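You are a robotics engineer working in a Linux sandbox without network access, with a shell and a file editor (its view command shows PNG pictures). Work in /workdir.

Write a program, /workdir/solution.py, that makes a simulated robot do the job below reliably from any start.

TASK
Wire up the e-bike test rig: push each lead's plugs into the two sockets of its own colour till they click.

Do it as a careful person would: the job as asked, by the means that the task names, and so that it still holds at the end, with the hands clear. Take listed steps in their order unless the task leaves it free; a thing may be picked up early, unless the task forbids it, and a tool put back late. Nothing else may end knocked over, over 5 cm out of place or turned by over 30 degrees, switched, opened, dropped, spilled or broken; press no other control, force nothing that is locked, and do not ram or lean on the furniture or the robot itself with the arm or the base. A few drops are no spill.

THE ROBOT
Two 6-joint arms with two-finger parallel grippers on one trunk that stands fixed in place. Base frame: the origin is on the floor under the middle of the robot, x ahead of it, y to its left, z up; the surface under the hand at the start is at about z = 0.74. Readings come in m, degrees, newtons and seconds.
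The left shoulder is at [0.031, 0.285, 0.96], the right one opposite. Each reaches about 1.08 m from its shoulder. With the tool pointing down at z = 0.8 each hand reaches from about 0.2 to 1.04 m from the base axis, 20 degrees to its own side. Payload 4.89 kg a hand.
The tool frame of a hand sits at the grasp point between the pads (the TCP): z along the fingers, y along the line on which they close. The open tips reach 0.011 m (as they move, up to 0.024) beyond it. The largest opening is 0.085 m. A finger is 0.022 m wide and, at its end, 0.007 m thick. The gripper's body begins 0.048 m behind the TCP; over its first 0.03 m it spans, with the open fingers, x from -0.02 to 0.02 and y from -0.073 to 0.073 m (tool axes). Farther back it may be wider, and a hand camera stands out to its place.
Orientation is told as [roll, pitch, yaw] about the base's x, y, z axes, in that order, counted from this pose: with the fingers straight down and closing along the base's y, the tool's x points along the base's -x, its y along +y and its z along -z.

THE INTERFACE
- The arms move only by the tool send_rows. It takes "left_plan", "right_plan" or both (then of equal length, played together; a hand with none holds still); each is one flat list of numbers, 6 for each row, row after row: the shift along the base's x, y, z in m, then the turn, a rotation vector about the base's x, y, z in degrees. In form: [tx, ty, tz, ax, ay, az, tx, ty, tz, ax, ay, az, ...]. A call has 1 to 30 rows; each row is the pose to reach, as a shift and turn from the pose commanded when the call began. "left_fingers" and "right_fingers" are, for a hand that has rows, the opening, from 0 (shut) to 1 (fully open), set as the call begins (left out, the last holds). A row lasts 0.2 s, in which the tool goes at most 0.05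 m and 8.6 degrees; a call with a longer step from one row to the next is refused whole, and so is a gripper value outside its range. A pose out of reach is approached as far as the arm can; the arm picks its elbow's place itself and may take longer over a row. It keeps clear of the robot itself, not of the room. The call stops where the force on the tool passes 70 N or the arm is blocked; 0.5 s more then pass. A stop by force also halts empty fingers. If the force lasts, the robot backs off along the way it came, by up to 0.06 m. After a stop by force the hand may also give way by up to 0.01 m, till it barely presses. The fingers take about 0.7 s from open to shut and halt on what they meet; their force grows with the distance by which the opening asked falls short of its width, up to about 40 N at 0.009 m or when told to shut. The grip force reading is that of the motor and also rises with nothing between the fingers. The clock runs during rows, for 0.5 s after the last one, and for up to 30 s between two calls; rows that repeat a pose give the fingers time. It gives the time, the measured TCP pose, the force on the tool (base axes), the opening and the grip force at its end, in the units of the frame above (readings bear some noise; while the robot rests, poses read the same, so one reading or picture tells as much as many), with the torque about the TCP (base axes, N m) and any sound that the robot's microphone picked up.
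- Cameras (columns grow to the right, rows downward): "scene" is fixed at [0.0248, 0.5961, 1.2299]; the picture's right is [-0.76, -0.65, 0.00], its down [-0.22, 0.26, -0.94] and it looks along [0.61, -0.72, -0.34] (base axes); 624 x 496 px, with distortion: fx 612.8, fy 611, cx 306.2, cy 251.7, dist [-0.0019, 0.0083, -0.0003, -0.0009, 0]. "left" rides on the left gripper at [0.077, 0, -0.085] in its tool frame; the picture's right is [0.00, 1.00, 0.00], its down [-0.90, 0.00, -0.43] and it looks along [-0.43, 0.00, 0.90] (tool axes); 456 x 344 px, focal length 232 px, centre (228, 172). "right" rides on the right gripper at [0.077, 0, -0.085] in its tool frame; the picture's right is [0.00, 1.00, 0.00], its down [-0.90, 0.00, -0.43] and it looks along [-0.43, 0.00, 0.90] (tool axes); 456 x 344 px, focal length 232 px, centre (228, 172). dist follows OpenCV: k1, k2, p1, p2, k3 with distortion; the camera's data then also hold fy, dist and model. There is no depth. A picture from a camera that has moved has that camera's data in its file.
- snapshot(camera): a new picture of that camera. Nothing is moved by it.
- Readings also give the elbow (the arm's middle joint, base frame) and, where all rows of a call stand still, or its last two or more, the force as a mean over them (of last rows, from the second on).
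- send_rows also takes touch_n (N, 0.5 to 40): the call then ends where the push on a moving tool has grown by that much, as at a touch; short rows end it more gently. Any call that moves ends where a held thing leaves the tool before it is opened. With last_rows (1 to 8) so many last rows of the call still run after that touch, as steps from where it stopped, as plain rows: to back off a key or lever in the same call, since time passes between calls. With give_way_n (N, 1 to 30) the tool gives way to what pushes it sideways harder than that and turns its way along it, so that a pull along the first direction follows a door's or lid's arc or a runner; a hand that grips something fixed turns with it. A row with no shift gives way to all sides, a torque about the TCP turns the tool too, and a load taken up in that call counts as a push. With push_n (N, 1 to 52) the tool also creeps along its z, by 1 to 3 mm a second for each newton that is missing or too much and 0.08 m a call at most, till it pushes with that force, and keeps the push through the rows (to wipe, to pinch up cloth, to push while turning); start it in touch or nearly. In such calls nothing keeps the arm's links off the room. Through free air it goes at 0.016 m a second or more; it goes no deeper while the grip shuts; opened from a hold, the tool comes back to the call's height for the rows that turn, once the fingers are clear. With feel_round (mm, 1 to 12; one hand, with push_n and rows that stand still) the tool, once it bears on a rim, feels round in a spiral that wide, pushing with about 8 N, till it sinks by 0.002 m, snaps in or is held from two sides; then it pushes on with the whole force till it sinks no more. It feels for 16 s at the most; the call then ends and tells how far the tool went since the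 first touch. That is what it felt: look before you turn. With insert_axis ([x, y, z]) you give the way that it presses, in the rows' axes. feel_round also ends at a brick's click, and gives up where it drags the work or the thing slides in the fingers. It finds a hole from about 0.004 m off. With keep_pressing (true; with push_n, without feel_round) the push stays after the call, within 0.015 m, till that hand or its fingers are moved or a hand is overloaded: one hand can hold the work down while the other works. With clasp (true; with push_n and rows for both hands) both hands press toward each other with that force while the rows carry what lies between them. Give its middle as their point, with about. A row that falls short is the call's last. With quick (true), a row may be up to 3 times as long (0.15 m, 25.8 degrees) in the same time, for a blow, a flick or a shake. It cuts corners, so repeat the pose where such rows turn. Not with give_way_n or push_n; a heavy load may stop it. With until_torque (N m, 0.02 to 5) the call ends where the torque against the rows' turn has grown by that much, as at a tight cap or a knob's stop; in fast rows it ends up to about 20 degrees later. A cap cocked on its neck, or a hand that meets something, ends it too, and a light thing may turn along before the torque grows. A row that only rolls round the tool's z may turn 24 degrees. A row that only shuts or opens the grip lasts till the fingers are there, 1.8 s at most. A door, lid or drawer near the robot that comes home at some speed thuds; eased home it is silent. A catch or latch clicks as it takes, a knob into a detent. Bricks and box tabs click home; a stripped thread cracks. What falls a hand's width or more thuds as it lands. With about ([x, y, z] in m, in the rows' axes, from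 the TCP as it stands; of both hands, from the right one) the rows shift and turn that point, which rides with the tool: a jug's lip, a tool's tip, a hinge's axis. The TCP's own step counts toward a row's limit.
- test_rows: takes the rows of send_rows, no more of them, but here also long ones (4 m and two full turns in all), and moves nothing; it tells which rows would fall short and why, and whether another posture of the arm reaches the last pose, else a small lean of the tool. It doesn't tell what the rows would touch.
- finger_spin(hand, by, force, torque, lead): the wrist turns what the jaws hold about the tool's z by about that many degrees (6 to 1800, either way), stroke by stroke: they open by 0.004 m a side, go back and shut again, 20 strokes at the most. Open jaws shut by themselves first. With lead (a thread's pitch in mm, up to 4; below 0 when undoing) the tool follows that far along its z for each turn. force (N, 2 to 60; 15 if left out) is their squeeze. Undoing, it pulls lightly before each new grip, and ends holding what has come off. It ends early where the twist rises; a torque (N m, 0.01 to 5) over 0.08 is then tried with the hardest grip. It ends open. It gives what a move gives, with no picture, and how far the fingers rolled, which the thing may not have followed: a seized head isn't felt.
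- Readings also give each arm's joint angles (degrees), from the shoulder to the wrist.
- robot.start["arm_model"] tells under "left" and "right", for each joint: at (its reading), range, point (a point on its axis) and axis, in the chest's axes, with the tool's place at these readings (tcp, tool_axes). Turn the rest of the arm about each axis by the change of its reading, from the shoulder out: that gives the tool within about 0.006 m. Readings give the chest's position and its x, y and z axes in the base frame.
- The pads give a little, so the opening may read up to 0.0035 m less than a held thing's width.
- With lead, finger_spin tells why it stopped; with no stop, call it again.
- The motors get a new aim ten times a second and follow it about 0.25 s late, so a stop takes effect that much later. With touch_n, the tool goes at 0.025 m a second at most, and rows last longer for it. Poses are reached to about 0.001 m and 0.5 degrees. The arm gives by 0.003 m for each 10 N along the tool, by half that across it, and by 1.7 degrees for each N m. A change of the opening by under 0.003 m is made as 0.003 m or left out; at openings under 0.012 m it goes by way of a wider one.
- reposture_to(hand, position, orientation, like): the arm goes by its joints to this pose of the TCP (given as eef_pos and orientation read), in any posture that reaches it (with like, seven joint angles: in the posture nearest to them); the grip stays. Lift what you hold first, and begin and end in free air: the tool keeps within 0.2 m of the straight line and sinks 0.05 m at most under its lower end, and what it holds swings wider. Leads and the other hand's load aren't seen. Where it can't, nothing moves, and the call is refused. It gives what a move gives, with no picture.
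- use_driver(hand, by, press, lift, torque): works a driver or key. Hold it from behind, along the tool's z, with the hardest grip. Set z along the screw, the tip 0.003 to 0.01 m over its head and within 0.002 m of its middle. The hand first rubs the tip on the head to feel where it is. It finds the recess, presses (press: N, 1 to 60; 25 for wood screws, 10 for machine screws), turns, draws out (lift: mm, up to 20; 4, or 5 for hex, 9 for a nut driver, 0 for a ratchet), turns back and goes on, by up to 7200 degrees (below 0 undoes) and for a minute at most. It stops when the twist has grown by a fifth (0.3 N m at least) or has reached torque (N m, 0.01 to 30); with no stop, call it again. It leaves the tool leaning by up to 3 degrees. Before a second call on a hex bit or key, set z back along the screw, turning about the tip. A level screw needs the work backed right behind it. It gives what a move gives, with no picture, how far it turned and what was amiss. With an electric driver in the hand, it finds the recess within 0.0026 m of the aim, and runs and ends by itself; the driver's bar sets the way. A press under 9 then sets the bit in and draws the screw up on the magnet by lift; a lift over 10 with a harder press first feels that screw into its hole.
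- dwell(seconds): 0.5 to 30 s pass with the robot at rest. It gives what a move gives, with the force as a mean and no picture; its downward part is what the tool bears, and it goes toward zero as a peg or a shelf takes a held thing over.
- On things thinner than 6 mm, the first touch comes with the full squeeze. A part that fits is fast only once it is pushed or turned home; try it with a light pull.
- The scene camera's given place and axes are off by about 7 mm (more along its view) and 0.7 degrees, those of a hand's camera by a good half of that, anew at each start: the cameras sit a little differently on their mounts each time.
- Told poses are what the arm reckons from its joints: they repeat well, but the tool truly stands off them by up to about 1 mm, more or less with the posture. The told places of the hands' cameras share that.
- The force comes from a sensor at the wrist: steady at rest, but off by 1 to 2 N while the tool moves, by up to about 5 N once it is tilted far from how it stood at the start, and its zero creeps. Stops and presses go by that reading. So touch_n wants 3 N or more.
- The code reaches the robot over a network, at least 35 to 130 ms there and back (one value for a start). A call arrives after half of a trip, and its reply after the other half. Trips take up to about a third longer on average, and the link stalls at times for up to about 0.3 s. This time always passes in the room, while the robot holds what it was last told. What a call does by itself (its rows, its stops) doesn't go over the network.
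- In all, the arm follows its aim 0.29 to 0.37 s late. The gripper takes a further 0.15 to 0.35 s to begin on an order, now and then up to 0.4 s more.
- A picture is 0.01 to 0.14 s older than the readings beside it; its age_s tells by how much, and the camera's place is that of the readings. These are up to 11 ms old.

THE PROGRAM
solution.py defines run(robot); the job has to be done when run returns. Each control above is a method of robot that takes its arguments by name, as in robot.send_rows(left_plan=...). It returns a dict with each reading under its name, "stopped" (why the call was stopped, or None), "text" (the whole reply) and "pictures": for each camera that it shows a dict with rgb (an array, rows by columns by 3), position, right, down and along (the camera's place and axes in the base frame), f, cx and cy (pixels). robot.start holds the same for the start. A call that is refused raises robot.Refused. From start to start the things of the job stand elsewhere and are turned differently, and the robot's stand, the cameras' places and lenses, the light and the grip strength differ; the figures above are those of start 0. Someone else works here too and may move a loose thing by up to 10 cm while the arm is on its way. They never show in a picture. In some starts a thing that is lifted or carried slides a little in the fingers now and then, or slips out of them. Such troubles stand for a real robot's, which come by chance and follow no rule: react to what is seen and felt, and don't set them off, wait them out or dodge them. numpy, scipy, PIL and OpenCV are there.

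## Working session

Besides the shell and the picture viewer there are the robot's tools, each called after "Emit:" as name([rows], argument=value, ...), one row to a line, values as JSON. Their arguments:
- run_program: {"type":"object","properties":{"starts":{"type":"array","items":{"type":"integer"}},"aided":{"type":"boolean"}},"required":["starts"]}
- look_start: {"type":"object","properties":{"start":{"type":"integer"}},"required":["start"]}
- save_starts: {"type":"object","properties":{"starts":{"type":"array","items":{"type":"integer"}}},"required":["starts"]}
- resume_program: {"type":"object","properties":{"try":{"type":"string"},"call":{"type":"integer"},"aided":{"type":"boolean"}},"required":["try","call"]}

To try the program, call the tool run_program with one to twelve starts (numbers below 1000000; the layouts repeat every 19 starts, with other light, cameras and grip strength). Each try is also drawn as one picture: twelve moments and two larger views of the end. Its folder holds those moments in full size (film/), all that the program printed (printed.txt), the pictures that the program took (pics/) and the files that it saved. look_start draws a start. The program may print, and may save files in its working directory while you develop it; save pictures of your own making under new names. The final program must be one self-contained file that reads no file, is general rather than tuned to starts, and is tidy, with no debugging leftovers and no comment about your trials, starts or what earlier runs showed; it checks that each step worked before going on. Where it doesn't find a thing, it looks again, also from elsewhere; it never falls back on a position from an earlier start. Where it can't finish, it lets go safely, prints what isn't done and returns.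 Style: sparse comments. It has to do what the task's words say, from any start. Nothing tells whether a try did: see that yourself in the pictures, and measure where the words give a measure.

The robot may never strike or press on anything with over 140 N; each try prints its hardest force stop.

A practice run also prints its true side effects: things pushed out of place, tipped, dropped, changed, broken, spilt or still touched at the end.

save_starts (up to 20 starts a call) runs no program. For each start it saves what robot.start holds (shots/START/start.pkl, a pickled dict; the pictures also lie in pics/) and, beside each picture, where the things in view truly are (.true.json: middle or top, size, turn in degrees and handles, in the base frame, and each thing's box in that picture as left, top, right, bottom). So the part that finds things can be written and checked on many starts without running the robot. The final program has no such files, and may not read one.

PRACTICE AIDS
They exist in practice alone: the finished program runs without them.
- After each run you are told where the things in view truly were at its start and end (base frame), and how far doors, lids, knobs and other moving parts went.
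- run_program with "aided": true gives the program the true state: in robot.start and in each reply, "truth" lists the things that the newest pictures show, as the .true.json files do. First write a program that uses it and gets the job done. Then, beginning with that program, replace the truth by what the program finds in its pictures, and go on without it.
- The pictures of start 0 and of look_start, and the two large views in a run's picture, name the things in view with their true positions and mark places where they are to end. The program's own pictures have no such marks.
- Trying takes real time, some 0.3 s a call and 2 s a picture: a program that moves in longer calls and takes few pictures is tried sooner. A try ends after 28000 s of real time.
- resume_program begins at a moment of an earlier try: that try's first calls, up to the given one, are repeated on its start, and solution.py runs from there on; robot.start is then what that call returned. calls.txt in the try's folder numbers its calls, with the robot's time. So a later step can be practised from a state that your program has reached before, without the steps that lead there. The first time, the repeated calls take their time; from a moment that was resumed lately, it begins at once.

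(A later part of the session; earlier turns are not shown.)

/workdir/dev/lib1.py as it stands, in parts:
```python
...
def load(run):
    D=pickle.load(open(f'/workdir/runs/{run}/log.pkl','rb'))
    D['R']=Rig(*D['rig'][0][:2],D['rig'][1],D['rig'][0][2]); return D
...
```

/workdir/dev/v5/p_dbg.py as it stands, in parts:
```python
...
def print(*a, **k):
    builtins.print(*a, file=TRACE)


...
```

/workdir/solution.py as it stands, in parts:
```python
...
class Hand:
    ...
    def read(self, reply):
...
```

```bash
cd /workdir; ls runs | tail -13; ls runs/027_start206; ls runs/027_start206/pics | tail -12; ls runs/027_start206/film; tail -5 runs/027_start206/calls.txt | cut -c1-250; cd dev; python - <<'E'
src=''.join(open(p+'.py').read() for p in ['p_base','p_ring','p_plug','p_hand','p_plan','p_job'])
src=''.join(l for l in src.splitlines(True) if not l.rstrip().endswith('#dbg'))
print('solution.py is the final build:', src==open('/workdir/solution.py').read())
E
```

```text
026_start96
027_start200
027_start201
027_start202
027_start203
027_start204
027_start205
027_start206
027_start207
027_start208
027_start209
027_start210
027_start211
calls.txt
film
film.png
pics
printed.txt
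solution.py
393_left.json
393_left.png
402_left.json
402_left.png
411_left.json
411_left.png
413_left.json
413_left.png
415_left.json
415_left.png
417_left.json
417_left.png
00_0s.png
01_21s.png
02_65s.png
03_91s.png
04_122s.png
05_159s.png
06_230s.png
07_299s.png
08_376s.png
09_471s.png
10_658s.png
11_765s.png
366 760.4 s snapshot
367 762.7 s send_rows
368 762.8 s snapshot
369 764.8 s send_rows
370 764.8 s snapshot
solution.py is the final build: True
```

View /workdir/runs/027_start206/film.png

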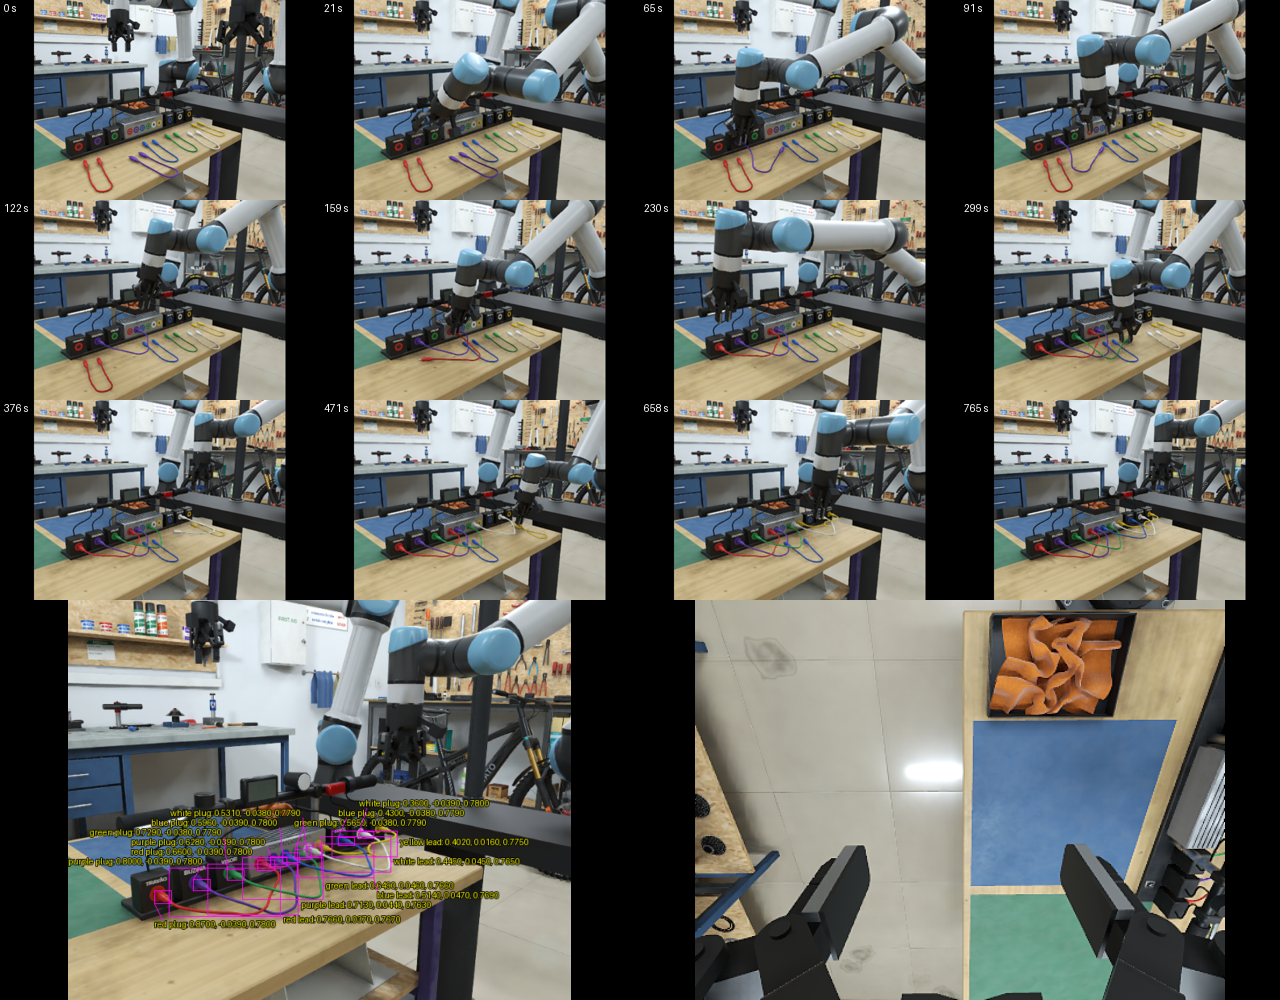

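```bash
cd /workdir/dev; cat > endview.py <<'E'
"""Last hand-camera view of the yellow end of each try, enlarged."""
import sys,glob,json,os,cv2,numpy as np
runs=sorted(glob.glob('/workdir/runs/'+sys.argv[1]),key=lambda p:int(p.split('start')[1]))
tiles=[]
for r in runs:
    js=sorted(glob.glob(r+'/pics/*_left.json'),key=lambda p:int(os.path.basename(p).split('_')[0]))[-4:]
    cams=[json.load(open(j)) for j in js]
    # of the last survey, the straight-down view that is nearest to the robot
    k=min(range(4),key=lambda k:cams[k]['position'][0]+cams[k]['position'][1]*0.3+ 2*(cams[k]['along'][2]+0.9))
    im=cv2.imread(js[k][:-4]+'png')[20:200,70:390]
    im=cv2.resize(im,None,fx=2,fy=2,interpolation=cv2.INTER_CUBIC)
    cv2.putText(im,os.path.basename(r),(4,16),0,0.55,(0,255,255),2)
    tiles.append(im)
while len(tiles)%6: tiles.append(0*tiles[0])
for n in range(len(tiles)//6):
    t=tiles[6*n:6*n+6]
    cv2.imwrite('/workdir/view/end%d.png'%n,np.vstack([np.hstack(t[i:i+2]) for i in (0,2,4)]))
E
python endview.py '027_start*'; ls /workdir/view/end*
```

```text
/workdir/view/end0.png
/workdir/view/end1.png
```

View /workdir/view/end0.png

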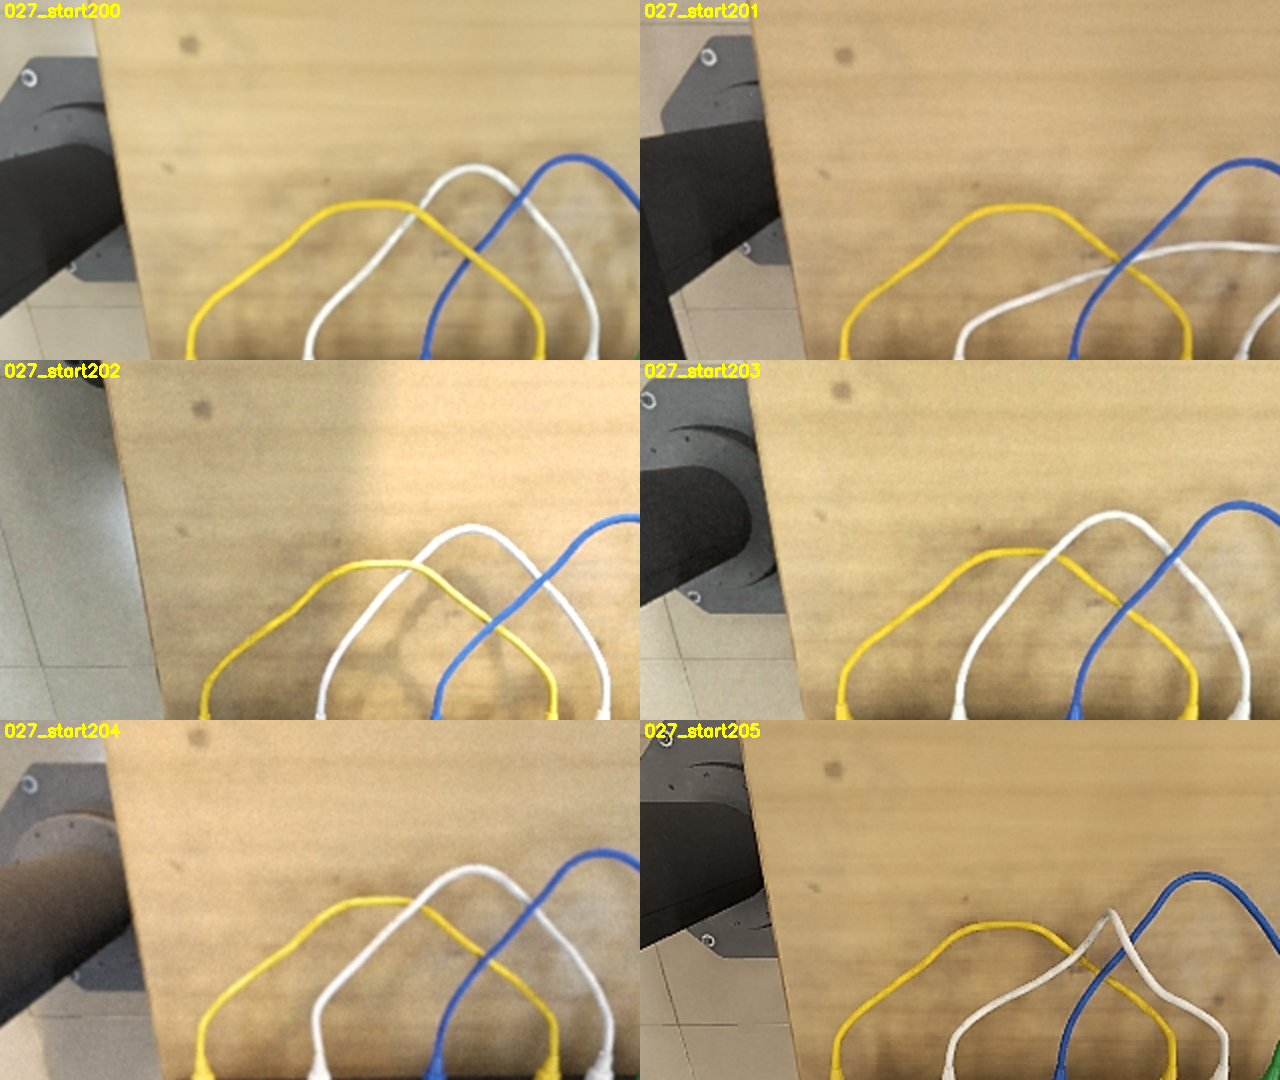

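View /workdir/view/end1.png

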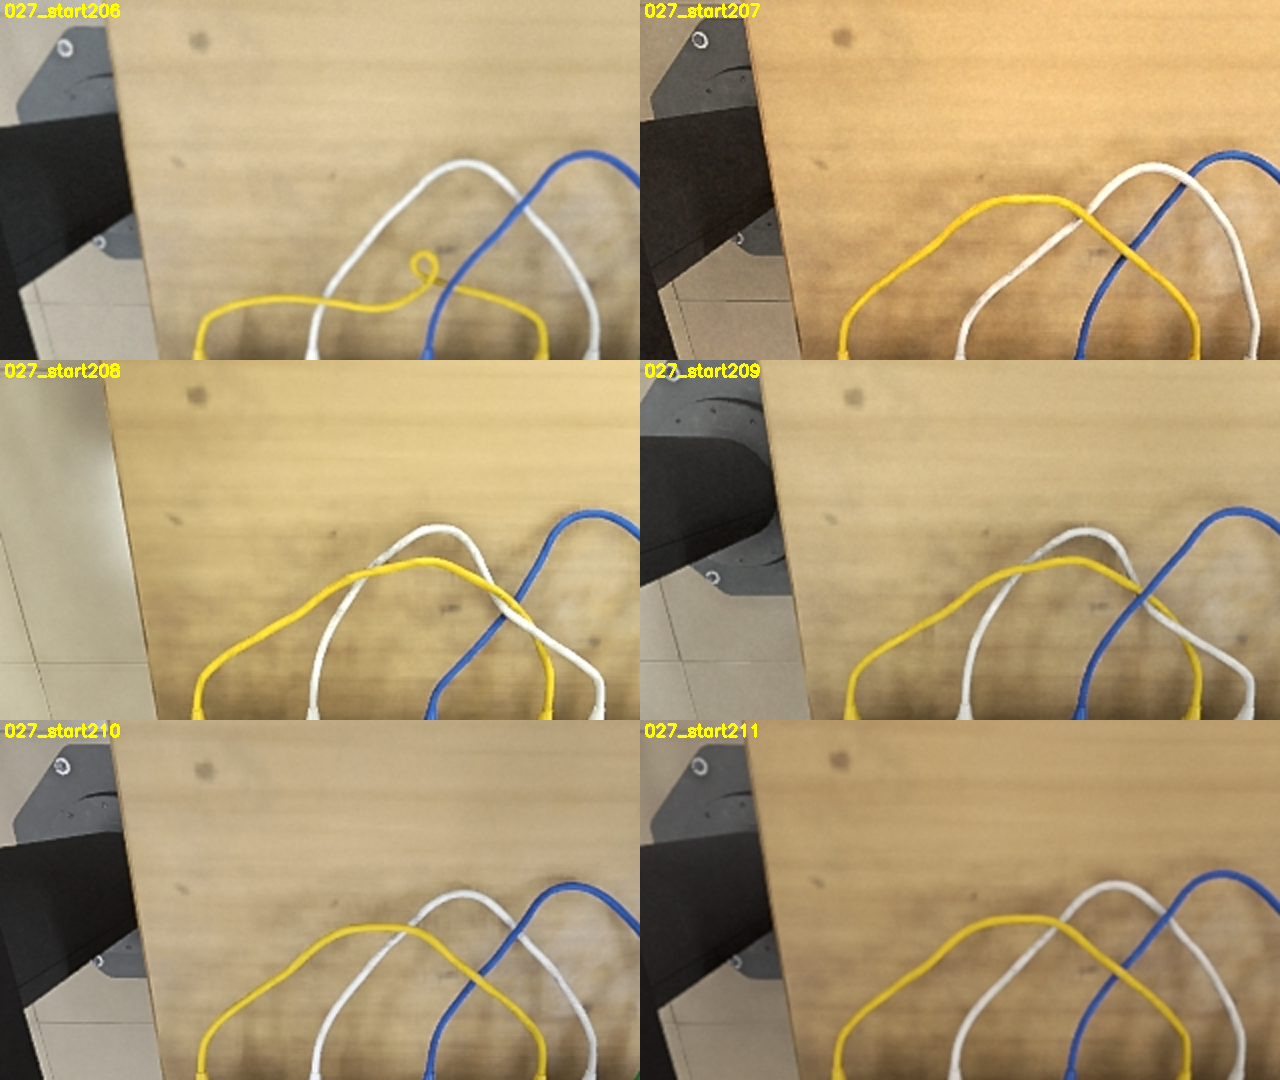

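```bash
cd /workdir/dev; sed -i 's/\[20:200,70:390\]/[172:252,145:395]/; s/fx=2,fy=2/fx=2.56,fy=2.56/' endview.py; python - <<'E'
s=open('endview.py').read()
s=s[:s.index('while len(tiles)%6')]+"""if len(tiles)%2: tiles.append(0*tiles[0])
cv2.imwrite('/workdir/view/end0.png',np.vstack([np.hstack(tiles[i:i+2]) for i in range(0,len(tiles),2)]))
"""
open('endview.py','w').write(s)
E
python endview.py '027_start*'; sed -n 1,40p ../runs/027_start209/calls.txt | head -8
```

```text
1 2.5 s send_rows
2 2.5 s snapshot
3 7.2 s send_rows
4 7.3 s snapshot
5 10.9 s send_rows
6 10.9 s snapshot
7 13.1 s send_rows
8 13.1 s snapshot
```

View /workdir/view/end0.png

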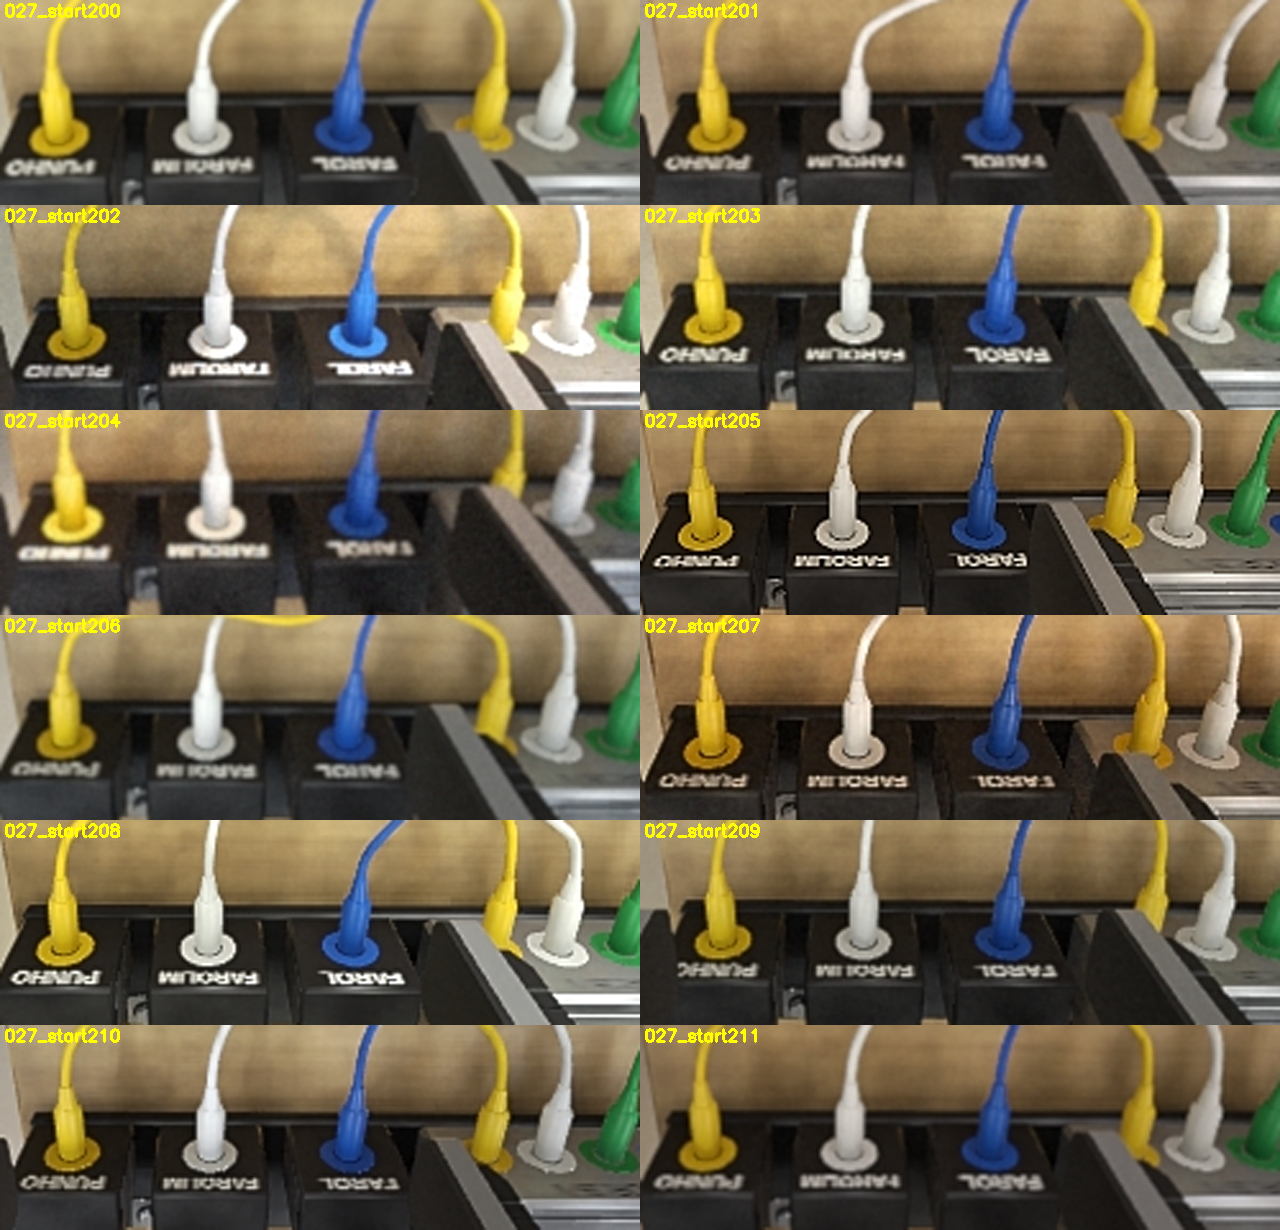

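Emit:
run_program(starts=[212,213,214,215,216,217,218,220,228,229,234,239])

```text
start 212: the program ran to its end; ended at 818 s after 422 calls; force stops 0; side effects: none; picture: runs/028_start212/film.png
truly, at the start (base frame, m): red lead middle [0.764, 0.398, 0.743]; red plug middle [0.846, 0.346, 0.746], turned -135.0 degrees; red plug middle [0.816, 0.316, 0.746], turned -135.0 degrees; purple lead middle [0.681, 0.349, 0.743]; purple plug middle [0.73, 0.265, 0.746], turned -162.0 degrees; purple plug middle [0.69, 0.253, 0.746], turned -162.0 degrees; green lead middle [0.574, 0.103, 0.743]; green plug middle [0.664, 0.067, 0.746], turned -124.0 degrees; green plug middle [0.64, 0.032, 0.746], turned -124.0 degrees; blue lead middle [0.64, 0.199, 0.743]; blue plug middle [0.723, 0.149, 0.746], turned -134.0 degrees; blue plug middle [0.694, 0.119, 0.746], turned -134.0 degrees; white lead middle [0.448, 0.008, 0.743]; white plug middle [0.54, -0.022, 0.746], turned -121.0 degrees; white plug middle [0.519, -0.059, 0.746], turned -121.0 degrees; yellow lead middle [0.389, -0.076, 0.743]
truly, at the end (base frame, m): red lead middle [0.762, 0.249, 0.771]; red plug middle [0.89, 0.27, 0.78], turned -135.0 degrees; red plug middle [0.742, 0.121, 0.78], turned -135.0 degrees; purple lead middle [0.72, 0.219, 0.767]; purple plug middle [0.84, 0.22, 0.78], turned -134.0 degrees; purple plug middle [0.719, 0.099, 0.78], turned -135.0 degrees; green lead middle [0.673, 0.172, 0.764]; green plug middle [0.791, 0.17, 0.78], turned -134.0 degrees; green plug middle [0.674, 0.054, 0.779], turned -137.0 degrees; blue lead middle [0.578, 0.078, 0.768]; blue plug middle [0.696, 0.076, 0.78], turned -135.0 degrees; blue plug middle [0.579, -0.041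, 0.78], turned -136.0 degrees; white lead middle [0.528, 0.019, 0.762]; white plug middle [0.651, 0.031, 0.779], turned -134.0 degrees; white plug middle [0.529, -0.091, 0.779], turned -135.0 degrees; yellow lead middle [0.505, -0.006, 0.765]
Not done: a yellow plug did not click

start 213: the program ran to its end; ended at 702 s after 366 calls; force stops 0; side effects: none; picture: runs/028_start213/film.png
truly, at the start (base frame, m): red lead middle [0.827, 0.069, 0.743]; red plug middle [0.889, -0.006, 0.746], turned -153.0 degrees; red plug middle [0.852, -0.025, 0.746], turned -153.0 degrees; purple lead middle [0.704, 0.175, 0.743]; purple plug middle [0.741, 0.082, 0.746], turned -172.0 degrees; purple plug middle [0.683, 0.079, 0.747], turned -179.0 degrees; green lead middle [0.465, 0.1, 0.743]; green plug middle [0.521, 0.021, 0.746], turned -157.0 degrees; green plug middle [0.482, 0.004, 0.746], turned -157.0 degrees; blue lead middle [0.688, 0.071, 0.743]; blue plug middle [0.659, -0.022, 0.746], turned 150.0 degrees; blue plug middle [0.623, -0.001, 0.746], turned 150.0 degrees; white lead middle [0.387, 0.14, 0.743]; white plug middle [0.43, 0.053, 0.746], turned -166.0 degrees; white plug middle [0.39, 0.043, 0.746], turned -166.0 degrees; yellow lead middle [0.295, 0.139, 0.743]
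truly, at the end (base frame, m): red lead middle [0.766, 0.037, 0.768]; red plug middle [0.87, -0.039, 0.78], turned -180.0 degrees; red plug middle [0.66, -0.039, 0.78], turned 179.0 degrees; purple lead middle [0.713, 0.044, 0.763]; purple plug middle [0.8, -0.039, 0.78], turned -179.0 degrees; purple plug middle [0.628, -0.039, 0.78], turned 179.0 degrees; green lead middle [0.647, 0.046, 0.77]; green plug middle [0.73, -0.038, 0.779], turned -179.0 degrees; green plug middle [0.564, -0.039, 0.78], turned -180.0 degrees; blue lead middle [0.512, 0.046, 0.764]; blue plug middle [0.596, -0.039, 0.78], turned -179.0 degrees; blue plug middle [0.43, -0.039, 0.78], turned 179.0 degrees; white lead middle [0.45, 0.044, 0.767]; white plug middle [0.532, -0.039, 0.78], turned -180.0 degrees; white plug middle [0.36, -0.039, 0.78], turned 180.0 degrees; yellow lead middle [0.394, 0.038, 0.772]
All twelve plugs have clicked home.

start 214: the program ran to its end; ended at 741 s after 382 calls; force stops 0; side effects: none; picture: runs/028_start214/film.png
truly, at the start (base frame, m): red lead middle [0.85, 0.176, 0.743]; red plug middle [0.873, 0.082, 0.746], turned -179.0 degrees; red plug middle [0.831, 0.081, 0.746], turned -179.0 degrees; purple lead middle [0.801, 0.072, 0.743]; purple plug middle [0.816, -0.026, 0.746], turned 169.0 degrees; purple plug middle [0.774, -0.018, 0.746], turned 169.0 degrees; green lead middle [0.501, 0.118, 0.743]; green plug middle [0.518, 0.023, 0.746], turned 178.0 degrees; green plug middle [0.476, 0.024, 0.746], turned 178.0 degrees; blue lead middle [0.677, 0.076, 0.743]; blue plug middle [0.644, -0.015, 0.746], turned 147.0 degrees; blue plug middle [0.609, 0.007, 0.746], turned 147.0 degrees; white lead middle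 [0.43, 0.086, 0.743]; white plug middle [0.444, -0.01, 0.746], turned 176.0 degrees; white plug middle [0.402, -0.007, 0.746], turned 176.0 degrees; yellow lead middle [0.276, 0.081, 0.743]
truly, at the end (base frame, m): red lead middle [0.766, 0.037, 0.771]; red plug middle [0.87, -0.039, 0.78], turned 180.0 degrees; red plug middle [0.66, -0.039, 0.78], turned 180.0 degrees; purple lead middle [0.711, 0.045, 0.766]; purple plug middle [0.8, -0.039, 0.78], turned -180.0 degrees; purple plug middle [0.628, -0.039, 0.78], turned 179.0 degrees; green lead middle [0.654, 0.043, 0.762]; green plug middle [0.73, -0.039, 0.78], turned -179.0 degrees; green plug middle [0.565, -0.038, 0.78], turned 178.0 degrees; blue lead middle [0.512, 0.046, 0.765]; blue plug middle [0.596, -0.039, 0.78], turned 179.0 degrees; blue plug middle [0.43, -0.039, 0.78], turned 180.0 degrees; white lead middle [0.437, 0.039, 0.763]; white plug middle [0.532, -0.039, 0.78], turned -179.0 degrees; white plug middle [0.36, -0.038, 0.779], turned 180.0 degrees; yellow lead middle [0.402, 0.037, 0.768]
All twelve plugs have clicked home.

start 215: the program ran to its end; ended at 1150 s after 552 calls; force stops 0; side effects: none; picture: runs/028_start215/film.png
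truly, at the start (base frame, m): red lead middle [0.806, 0.309, 0.743]; red plug middle [0.864, 0.231, 0.746], turned -156.0 degrees; red plug middle [0.825, 0.214, 0.746], turned -156.0 degrees; purple lead middle [0.704, 0.201, 0.743]; purple plug middle [0.797, 0.171, 0.746], turned -121.0 degrees; purple plug middle [0.775, 0.135, 0.746], turned -121.0 degrees; green lead middle [0.555, 0.076, 0.743]; green plug middle [0.638, 0.026, 0.746], turned -133.0 degrees; green plug middle [0.61, -0.005, 0.746], turned -133.0 degrees; blue lead middle [0.627, 0.175, 0.743]; blue plug middle [0.711, 0.126, 0.746], turned -132.0 degrees; blue plug middle [0.683, 0.095, 0.746], turned -132.0 degrees; white lead middle [0.428, -0.023, 0.746]; white plug middle [0.527, -0.021, 0.747], turned -102.0 degrees; white plug middle [0.513, -0.072, 0.747], turned -106.0 degrees; yellow lead middle [0.464, -0.066, 0.743]
truly, at the end (base frame, m): red lead middle [0.758, 0.159, 0.778]; red plug middle [0.89, 0.199, 0.78], turned -135.0 degrees; red plug middle [0.741, 0.05, 0.78], turned -135.0 degrees; purple lead middle [0.721, 0.149, 0.771]; purple plug middle [0.84, 0.149, 0.78], turned -135.0 degrees; purple plug middle [0.719, 0.028, 0.78], turned -135.0 degrees; green lead middle [0.671, 0.097, 0.763]; green plug middle [0.791, 0.1, 0.78], turned -135.0 degrees; green plug middle [0.674, -0.017, 0.78], turned -135.0 degrees; blue lead middle [0.578, 0.007, 0.769]; blue plug middle [0.696, 0.005, 0.78], turned -135.0 degrees; blue plug middle [0.579, -0.112, 0.78], turned -136.0 degrees; white lead middle [0.532, -0.043, 0.764]; white plug middle [0.651, -0.04, 0.78], turned -135.0 degrees; white plug middle [0.529, -0.162, 0.78], turned -135.0 degrees; yellow lead middle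 [0.501, -0.084, 0.768]
All twelve plugs have clicked home.

start 216: the program ran to its end; ended at 619 s after 338 calls; force stops 0; side effects: none; picture: runs/028_start216/film.png
truly, at the start (base frame, m): red lead middle [0.826, 0.308, 0.743]; red plug middle [0.89, 0.235, 0.746], turned -152.0 degrees; red plug middle [0.853, 0.215, 0.746], turned -152.0 degrees; purple lead middle [0.712, 0.248, 0.743]; purple plug middle [0.797, 0.201, 0.746], turned -131.0 degrees; purple plug middle [0.769, 0.17, 0.746], turned -131.0 degrees; green lead middle [0.594, 0.094, 0.743]; green plug middle [0.675, 0.042, 0.746], turned -135.0 degrees; green plug middle [0.646, 0.012, 0.746], turned -135.0 degrees; blue lead middle [0.662, 0.146, 0.743]; blue plug middle [0.756, 0.121, 0.746], turned -118.0 degrees; blue plug middle [0.737, 0.084, 0.746], turned -118.0 degrees; white lead middle [0.492, 0.074, 0.743]; white plug middle [0.549, -0.004, 0.746], turned -156.0 degrees; white plug middle [0.511, -0.021, 0.746], turned -156.0 degrees; yellow lead middle [0.437, -0.007, 0.743]
truly, at the end (base frame, m): red lead middle [0.794, 0.21, 0.771]; red plug middle [0.925, 0.234, 0.78], turned -134.0 degrees; red plug middle [0.777, 0.086, 0.78], turned -135.0 degrees; purple lead middle [0.766, 0.186, 0.765]; purple plug middle [0.876, 0.185, 0.78], turned -135.0 degrees; purple plug middle [0.754, 0.063, 0.78], turned -136.0 degrees; green lead middle [0.708, 0.137, 0.771]; green plug middle [0.826, 0.135, 0.78], turned -135.0 degrees; green plug middle [0.709, 0.018, 0.78], turned -135.0 degrees; blue lead middle [0.613, 0.042, 0.766]; blue plug middle [0.731, 0.04, 0.78], turned -134.0 degrees; blue plug middle [0.614, -0.077, 0.78], turned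 -136.0 degrees; white lead middle [0.567, -0.007, 0.766]; white plug middle [0.686, -0.005, 0.78], turned -134.0 degrees; white plug middle [0.565, -0.126, 0.78], turned -135.0 degrees; yellow lead middle [0.536, -0.048, 0.772]
All twelve plugs have clicked home.

start 217: the program ran to its end; ended at 667 s after 346 calls; force stops 0; side effects: none; picture: runs/028_start217/film.png
truly, at the start (base frame, m): red lead middle [0.896, 0.258, 0.742]; red plug middle [0.899, 0.16, 0.746], turned 169.0 degrees; red plug middle [0.858, 0.168, 0.746], turned 169.0 degrees; purple lead middle [0.749, 0.138, 0.743]; purple plug middle [0.808, 0.061, 0.746], turned -155.0 degrees; purple plug middle [0.77, 0.043, 0.746], turned -155.0 degrees; green lead middle [0.577, 0.181, 0.743]; green plug middle [0.619, 0.093, 0.746], turned -167.0 degrees; green plug middle [0.578, 0.084, 0.746], turned -167.0 degrees; blue lead middle [0.667, 0.197, 0.743]; blue plug middle [0.711, 0.11, 0.746], turned -166.0 degrees; blue plug middle [0.671, 0.099, 0.746], turned -166.0 degrees; white lead middle [0.473, 0.123, 0.743]; white plug middle [0.529, 0.044, 0.746], turned -157.0 degrees; white plug middle [0.491, 0.027, 0.746], turned -157.0 degrees; yellow lead middle [0.377, 0.257, 0.742]
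truly, at the end (base frame, m): red lead middle [0.808, 0.087, 0.77]; red plug middle [0.919, 0.012, 0.779], turned -177.0 degrees; red plug middle [0.71, 0.011, 0.78], turned -180.0 degrees; purple lead middle [0.772, 0.09, 0.765]; purple plug middle [0.85, 0.011, 0.78], turned -180.0 degrees; purple plug middle [0.678, 0.011, 0.78], turned 180.0 degrees; green lead middle [0.697, 0.096, 0.769]; green plug middle [0.78, 0.011, 0.78], turned -179.0 degrees; green plug middle [0.614, 0.011, 0.779], turned 179.0 degrees; blue lead middle [0.564, 0.097, 0.77]; blue plug middle [0.646, 0.011, 0.78], turned 180.0 degrees; blue plug middle [0.48, 0.011, 0.779], turned 179.0 degrees; white lead middle [0.496, 0.094, 0.764]; white plug middle [0.582, 0.011, 0.78], turned -180.0 degrees; white plug middle [0.41, 0.011, 0.78], turned 179.0 degrees; yellow lead middle [0.445, 0.087, 0.767]
All twelve plugs have clicked home.

start 218: the program ran to its end; ended at 708 s after 350 calls; force stops 0; side effects: none; picture: runs/028_start218/film.png
truly, at the start (base frame, m): red lead middle [0.791, 0.226, 0.743]; red plug middle [0.88, 0.187, 0.746], turned -126.0 degrees; red plug middle [0.855, 0.153, 0.746], turned -126.0 degrees; purple lead middle [0.713, 0.201, 0.743]; purple plug middle [0.773, 0.125, 0.746], turned -154.0 degrees; purple plug middle [0.735, 0.107, 0.746], turned -154.0 degrees; green lead middle [0.555, 0.023, 0.743]; green plug middle [0.636, -0.031, 0.746], turned -136.0 degrees; green plug middle [0.606, -0.06, 0.746], turned -136.0 degrees; blue lead middle [0.632, 0.101, 0.743]; blue plug middle [0.697, 0.029, 0.746], turned -150.0 degrees; blue plug middle [0.661, 0.009, 0.746], turned -150.0 degrees; white lead middle [0.51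, -0.05, 0.743]; white plug middle [0.574, -0.123, 0.746], turned -151.0 degrees; white plug middle [0.538, -0.143, 0.746], turned -151.0 degrees; yellow lead middle [0.345, -0.05, 0.741]
truly, at the end (base frame, m): red lead middle [0.798, 0.143, 0.769]; red plug middle [0.925, 0.163, 0.78], turned -134.0 degrees; red plug middle [0.777, 0.015, 0.78], turned -136.0 degrees; purple lead middle [0.756, 0.112, 0.765]; purple plug middle [0.876, 0.114, 0.78], turned -135.0 degrees; purple plug middle [0.754, -0.007, 0.78], turned -135.0 degrees; green lead middle [0.711, 0.067, 0.765]; green plug middle [0.826, 0.064, 0.78], turned -134.0 degrees; green plug middle [0.709, -0.052, 0.779], turned -136.0 degrees; blue lead middle [0.613, -0.028, 0.769]; blue plug middle [0.732, -0.03, 0.78], turned -136.0 degrees; blue plug middle [0.614, -0.147, 0.78], turned -135.0 degrees; white lead middle [0.564, -0.088, 0.765]; white plug middle [0.686, -0.076, 0.78], turned -134.0 degrees; white plug middle [0.565, -0.197, 0.78], turned -135.0 degrees; yellow lead middle [0.541, -0.115, 0.769]
All twelve plugs have clicked home.

start 220: the program ran to its end; ended at 790 s after 386 calls; force stops 0; side effects: none; picture: runs/028_start220/film.png
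truly, at the start (base frame, m): red lead middle [0.876, 0.094, 0.743]; red plug middle [0.875, -0.004, 0.746], turned 167.0 degrees; red plug middle [0.834, 0.006, 0.746], turned 167.0 degrees; purple lead middle [0.743, 0.133, 0.743]; purple plug middle [0.746, 0.036, 0.746], turned 169.0 degrees; purple plug middle [0.705, 0.044, 0.746], turned 169.0 degrees; green lead middle [0.509, 0.126, 0.744]; green plug middle [0.56, 0.046, 0.746], turned -162.0 degrees; green plug middle [0.521, 0.027, 0.747], turned -164.0 degrees; blue lead middle [0.643, 0.087, 0.743]; blue plug middle [0.657, -0.009, 0.746], turned 176.0 degrees; blue plug middle [0.615, -0.006, 0.746], turned 176.0 degrees; white lead middle [0.471, 0.12, 0.745]; white plug middle [0.441, 0.025, 0.746], turned 152.0 degrees; white plug middle [0.401, 0.052, 0.746], turned 147.0 degrees; yellow lead middle [0.282, 0.168, 0.743]
truly, at the end (base frame, m): red lead middle [0.765, 0.037, 0.767]; red plug middle [0.87, -0.039, 0.779], turned -179.0 degrees; red plug middle [0.66, -0.039, 0.78], turned 179.0 degrees; purple lead middle [0.711, 0.044, 0.762]; purple plug middle [0.8, -0.039, 0.78], turned -179.0 degrees; purple plug middle [0.628, -0.039, 0.78], turned 179.0 degrees; green lead middle [0.618, 0.021, 0.776]; green plug middle [0.729, -0.039, 0.78], turned 1.0 degrees; green plug middle [0.564, -0.039, 0.78], turned 0.0 degrees; blue lead middle [0.514, 0.048, 0.777]; blue plug middle [0.596, -0.039, 0.78], turned -179.0 degrees; blue plug middle [0.43, -0.039, 0.78], turned 179.0 degrees; white lead middle [0.474, 0.027, 0.769]; white plug middle [0.532, -0.039, 0.78], turned 179.0 degrees; white plug middle [0.361, -0.039, 0.78], turned 178.0 degrees; yellow lead middle [0.395, 0.037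, 0.769]
All twelve plugs have clicked home.

start 228: the program ran to its end; ended at 1034 s after 512 calls; force stops 0; side effects: none; picture: runs/028_start228/film.png
truly, at the start (base frame, m): red lead middle [0.914, 0.092, 0.743]; red plug middle [0.918, -0.005, 0.746], turned 169.0 degrees; red plug middle [0.876, 0.002, 0.746], turned 169.0 degrees; purple lead middle [0.818, 0.021, 0.743]; purple plug middle [0.854, -0.07, 0.746], turned -171.0 degrees; purple plug middle [0.812, -0.076, 0.746], turned -171.0 degrees; green lead middle [0.592, 0.032, 0.743]; green plug middle [0.611, -0.063, 0.746], turned 179.0 degrees; green plug middle [0.569, -0.062, 0.746], turned 179.0 degrees; blue lead middle [0.713, 0.044, 0.743]; blue plug middle [0.731, -0.052, 0.746], turned 178.0 degrees; blue plug middle [0.689, -0.051, 0.746], turned 178.0 degrees; white lead middle [0.475, 0.051, 0.743]; white plug middle [0.477, -0.046, 0.746], turned 169.0 degrees; white plug middle [0.436, -0.038, 0.746], turned 169.0 degrees; yellow lead middle [0.37, 0.059, 0.743]
truly, at the end (base frame, m): red lead middle [0.812, -0.012, 0.774]; red plug middle [0.92, -0.089, 0.78], turned 179.0 degrees; red plug middle [0.71, -0.089, 0.78], turned 179.0 degrees; purple lead middle [0.77, -0.012, 0.766]; purple plug middle [0.851, -0.088, 0.78], turned 178.0 degrees; purple plug middle [0.678, -0.089, 0.78], turned 179.0 degrees; green lead middle [0.697, -0.005, 0.764]; green plug middle [0.78, -0.088, 0.779], turned 179.0 degrees; green plug middle [0.614, -0.089, 0.78], turned 179.0 degrees; blue lead middle [0.564, -0.004, 0.765]; blue plug middle [0.646, -0.089, 0.78], turned 180.0 degrees; blue plug middle [0.48, -0.089, 0.78], turned 179.0 degrees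; white lead middle [0.487, -0.014, 0.764]; white plug middle [0.582, -0.089, 0.78], turned 180.0 degrees; white plug middle [0.41, -0.089, 0.78], turned 180.0 degrees; yellow lead middle [0.447, -0.014, 0.767]
All twelve plugs have clicked home.

start 229: the program ran to its end; ended at 782 s after 384 calls; force stops 0; side effects: none; picture: runs/028_start229/film.png
truly, at the start (base frame, m): red lead middle [0.8, 0.1, 0.743]; red plug middle [0.854, 0.019, 0.746], turned -159.0 degrees; red plug middle [0.815, 0.004, 0.746], turned -159.0 degrees; purple lead middle [0.689, 0.187, 0.743]; purple plug middle [0.7, 0.09, 0.751], turned 177.0 degrees; purple plug middle [0.67, 0.094, 0.747], turned -180.0 degrees; green lead middle [0.54, 0.09, 0.743]; green plug middle [0.533, -0.007, 0.746], turned 164.0 degrees; green plug middle [0.493, 0.005, 0.746], turned 164.0 degrees; blue lead middle [0.682, 0.095, 0.743]; blue plug middle [0.664, 0.0, 0.746], turned 155.0 degrees; blue plug middle [0.624, 0.016, 0.746], turned 156.0 degrees; white lead middle [0.448, 0.156, 0.743]; white plug middle [0.438, 0.059, 0.746], turned 161.0 degrees; white plug middle [0.398, 0.072, 0.746], turned 161.0 degrees; yellow lead middle [0.291, 0.174, 0.743]
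truly, at the end (base frame, m): red lead middle [0.766, 0.037, 0.768]; red plug middle [0.87, -0.039, 0.78], turned -179.0 degrees; red plug middle [0.66, -0.039, 0.78], turned 179.0 degrees; purple lead middle [0.715, 0.045, 0.767]; purple plug middle [0.8, -0.039, 0.78], turned -179.0 degrees; purple plug middle [0.628, -0.039, 0.78], turned 179.0 degrees; green lead middle [0.646, 0.046, 0.769]; green plug middle [0.73, -0.039, 0.78], turned -179.0 degrees; green plug middle [0.564, -0.039, 0.78], turned -180.0 degrees; blue lead middle [0.514, 0.046, 0.764]; blue plug middle [0.596, -0.039, 0.78], turned -179.0 degrees; white lead middle [0.446, 0.044, 0.764]; white plug middle [0.532, -0.039, 0.78], turned -180.0 degrees; white plug middle [0.36, -0.039, 0.78], turned 180.0 degrees; yellow lead middle [0.395, 0.038, 0.774]; yellow plug middle [0.5, -0.039, 0.78], turned -179.0 degrees
All twelve plugs have clicked home.

start 234: the program ran to its end; ended at 948 s after 466 calls; force stops 0; side effects: none; picture: runs/028_start234/film.png
truly, at the start (base frame, m): red lead middle [0.806, 0.309, 0.743]; red plug middle [0.864, 0.231, 0.746], turned -156.0 degrees; red plug middle [0.825, 0.214, 0.746], turned -156.0 degrees; purple lead middle [0.704, 0.201, 0.743]; purple plug middle [0.797, 0.171, 0.746], turned -121.0 degrees; purple plug middle [0.775, 0.135, 0.746], turned -121.0 degrees; green lead middle [0.555, 0.076, 0.743]; green plug middle [0.638, 0.026, 0.746], turned -133.0 degrees; green plug middle [0.61, -0.005, 0.746], turned -133.0 degrees; blue lead middle [0.627, 0.175, 0.743]; blue plug middle [0.711, 0.126, 0.746], turned -132.0 degrees; blue plug middle [0.683, 0.095, 0.746], turned -132.0 degrees; white lead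 middle [0.428, -0.023, 0.746]; white plug middle [0.527, -0.021, 0.747], turned -102.0 degrees; white plug middle [0.513, -0.072, 0.747], turned -106.0 degrees; yellow lead middle [0.464, -0.066, 0.743]
truly, at the end (base frame, m): red lead middle [0.761, 0.146, 0.777]; red plug middle [0.89, 0.199, 0.78], turned -135.0 degrees; red plug middle [0.741, 0.051, 0.779], turned -135.0 degrees; purple lead middle [0.722, 0.151, 0.773]; purple plug middle [0.841, 0.15, 0.78], turned -135.0 degrees; purple plug middle [0.719, 0.028, 0.78], turned -136.0 degrees; green lead middle [0.671, 0.097, 0.762]; green plug middle [0.791, 0.1, 0.78], turned -135.0 degrees; green plug middle [0.674, -0.017, 0.78], turned -135.0 degrees; blue lead middle [0.578, 0.007, 0.768]; blue plug middle [0.696, 0.005, 0.779], turned -135.0 degrees; blue plug middle [0.579, -0.112, 0.78], turned -136.0 degrees; white lead middle [0.532, -0.043, 0.764]; white plug middle [0.651, -0.04, 0.78], turned -135.0 degrees; white plug middle [0.529, -0.162, 0.78], turned -135.0 degrees; yellow lead middle [0.501, -0.084, 0.769]
All twelve plugs have clicked home.

start 239: the program ran to its end; ended at 686 s after 387 calls; force stops 0; side effects: none; picture: runs/028_start239/film.png
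truly, at the start (base frame, m): red lead middle [0.876, 0.094, 0.743]; red plug middle [0.875, -0.004, 0.746], turned 167.0 degrees; red plug middle [0.834, 0.006, 0.746], turned 167.0 degrees; purple lead middle [0.743, 0.133, 0.743]; purple plug middle [0.746, 0.036, 0.746], turned 169.0 degrees; purple plug middle [0.705, 0.044, 0.746], turned 169.0 degrees; green lead middle [0.509, 0.126, 0.744]; green plug middle [0.56, 0.046, 0.746], turned -162.0 degrees; green plug middle [0.521, 0.027, 0.747], turned -164.0 degrees; blue lead middle [0.643, 0.087, 0.743]; blue plug middle [0.657, -0.009, 0.746], turned 176.0 degrees; blue plug middle [0.615, -0.006, 0.746], turned 176.0 degrees; white lead middle [0.471, 0.12, 0.745]; white plug middle [0.441, 0.025, 0.746], turned 152.0 degrees; white plug middle [0.401, 0.052, 0.746], turned 147.0 degrees; yellow lead middle [0.282, 0.168, 0.743]
truly, at the end (base frame, m): red lead middle [0.765, 0.036, 0.766]; red plug middle [0.869, -0.039, 0.78], turned -178.0 degrees; red plug middle [0.66, -0.039, 0.78], turned 180.0 degrees; purple lead middle [0.713, 0.043, 0.761]; purple plug middle [0.8, -0.039, 0.78], turned -180.0 degrees; purple plug middle [0.629, -0.039, 0.78], turned 178.0 degrees; green lead middle [0.646, 0.044, 0.762]; green plug middle [0.731, -0.038, 0.779], turned 179.0 degrees; green plug middle [0.564, -0.039, 0.78], turned 179.0 degrees; blue lead middle [0.51, 0.047, 0.766]; blue plug middle [0.595, -0.038, 0.78], turned -177.0 degrees; blue plug middle [0.43, -0.039, 0.78], turned 180.0 degrees; white lead middle [0.56, 0.071, 0.746]; white plug middle [0.472, 0.031, 0.746], turned 103.0 degrees; white plug middle [0.461, 0.073, 0.746], turned 101.0 degrees; yellow lead middle [0.395, 0.037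, 0.772]
Not done: a white plug is not in; a white plug is not in
```

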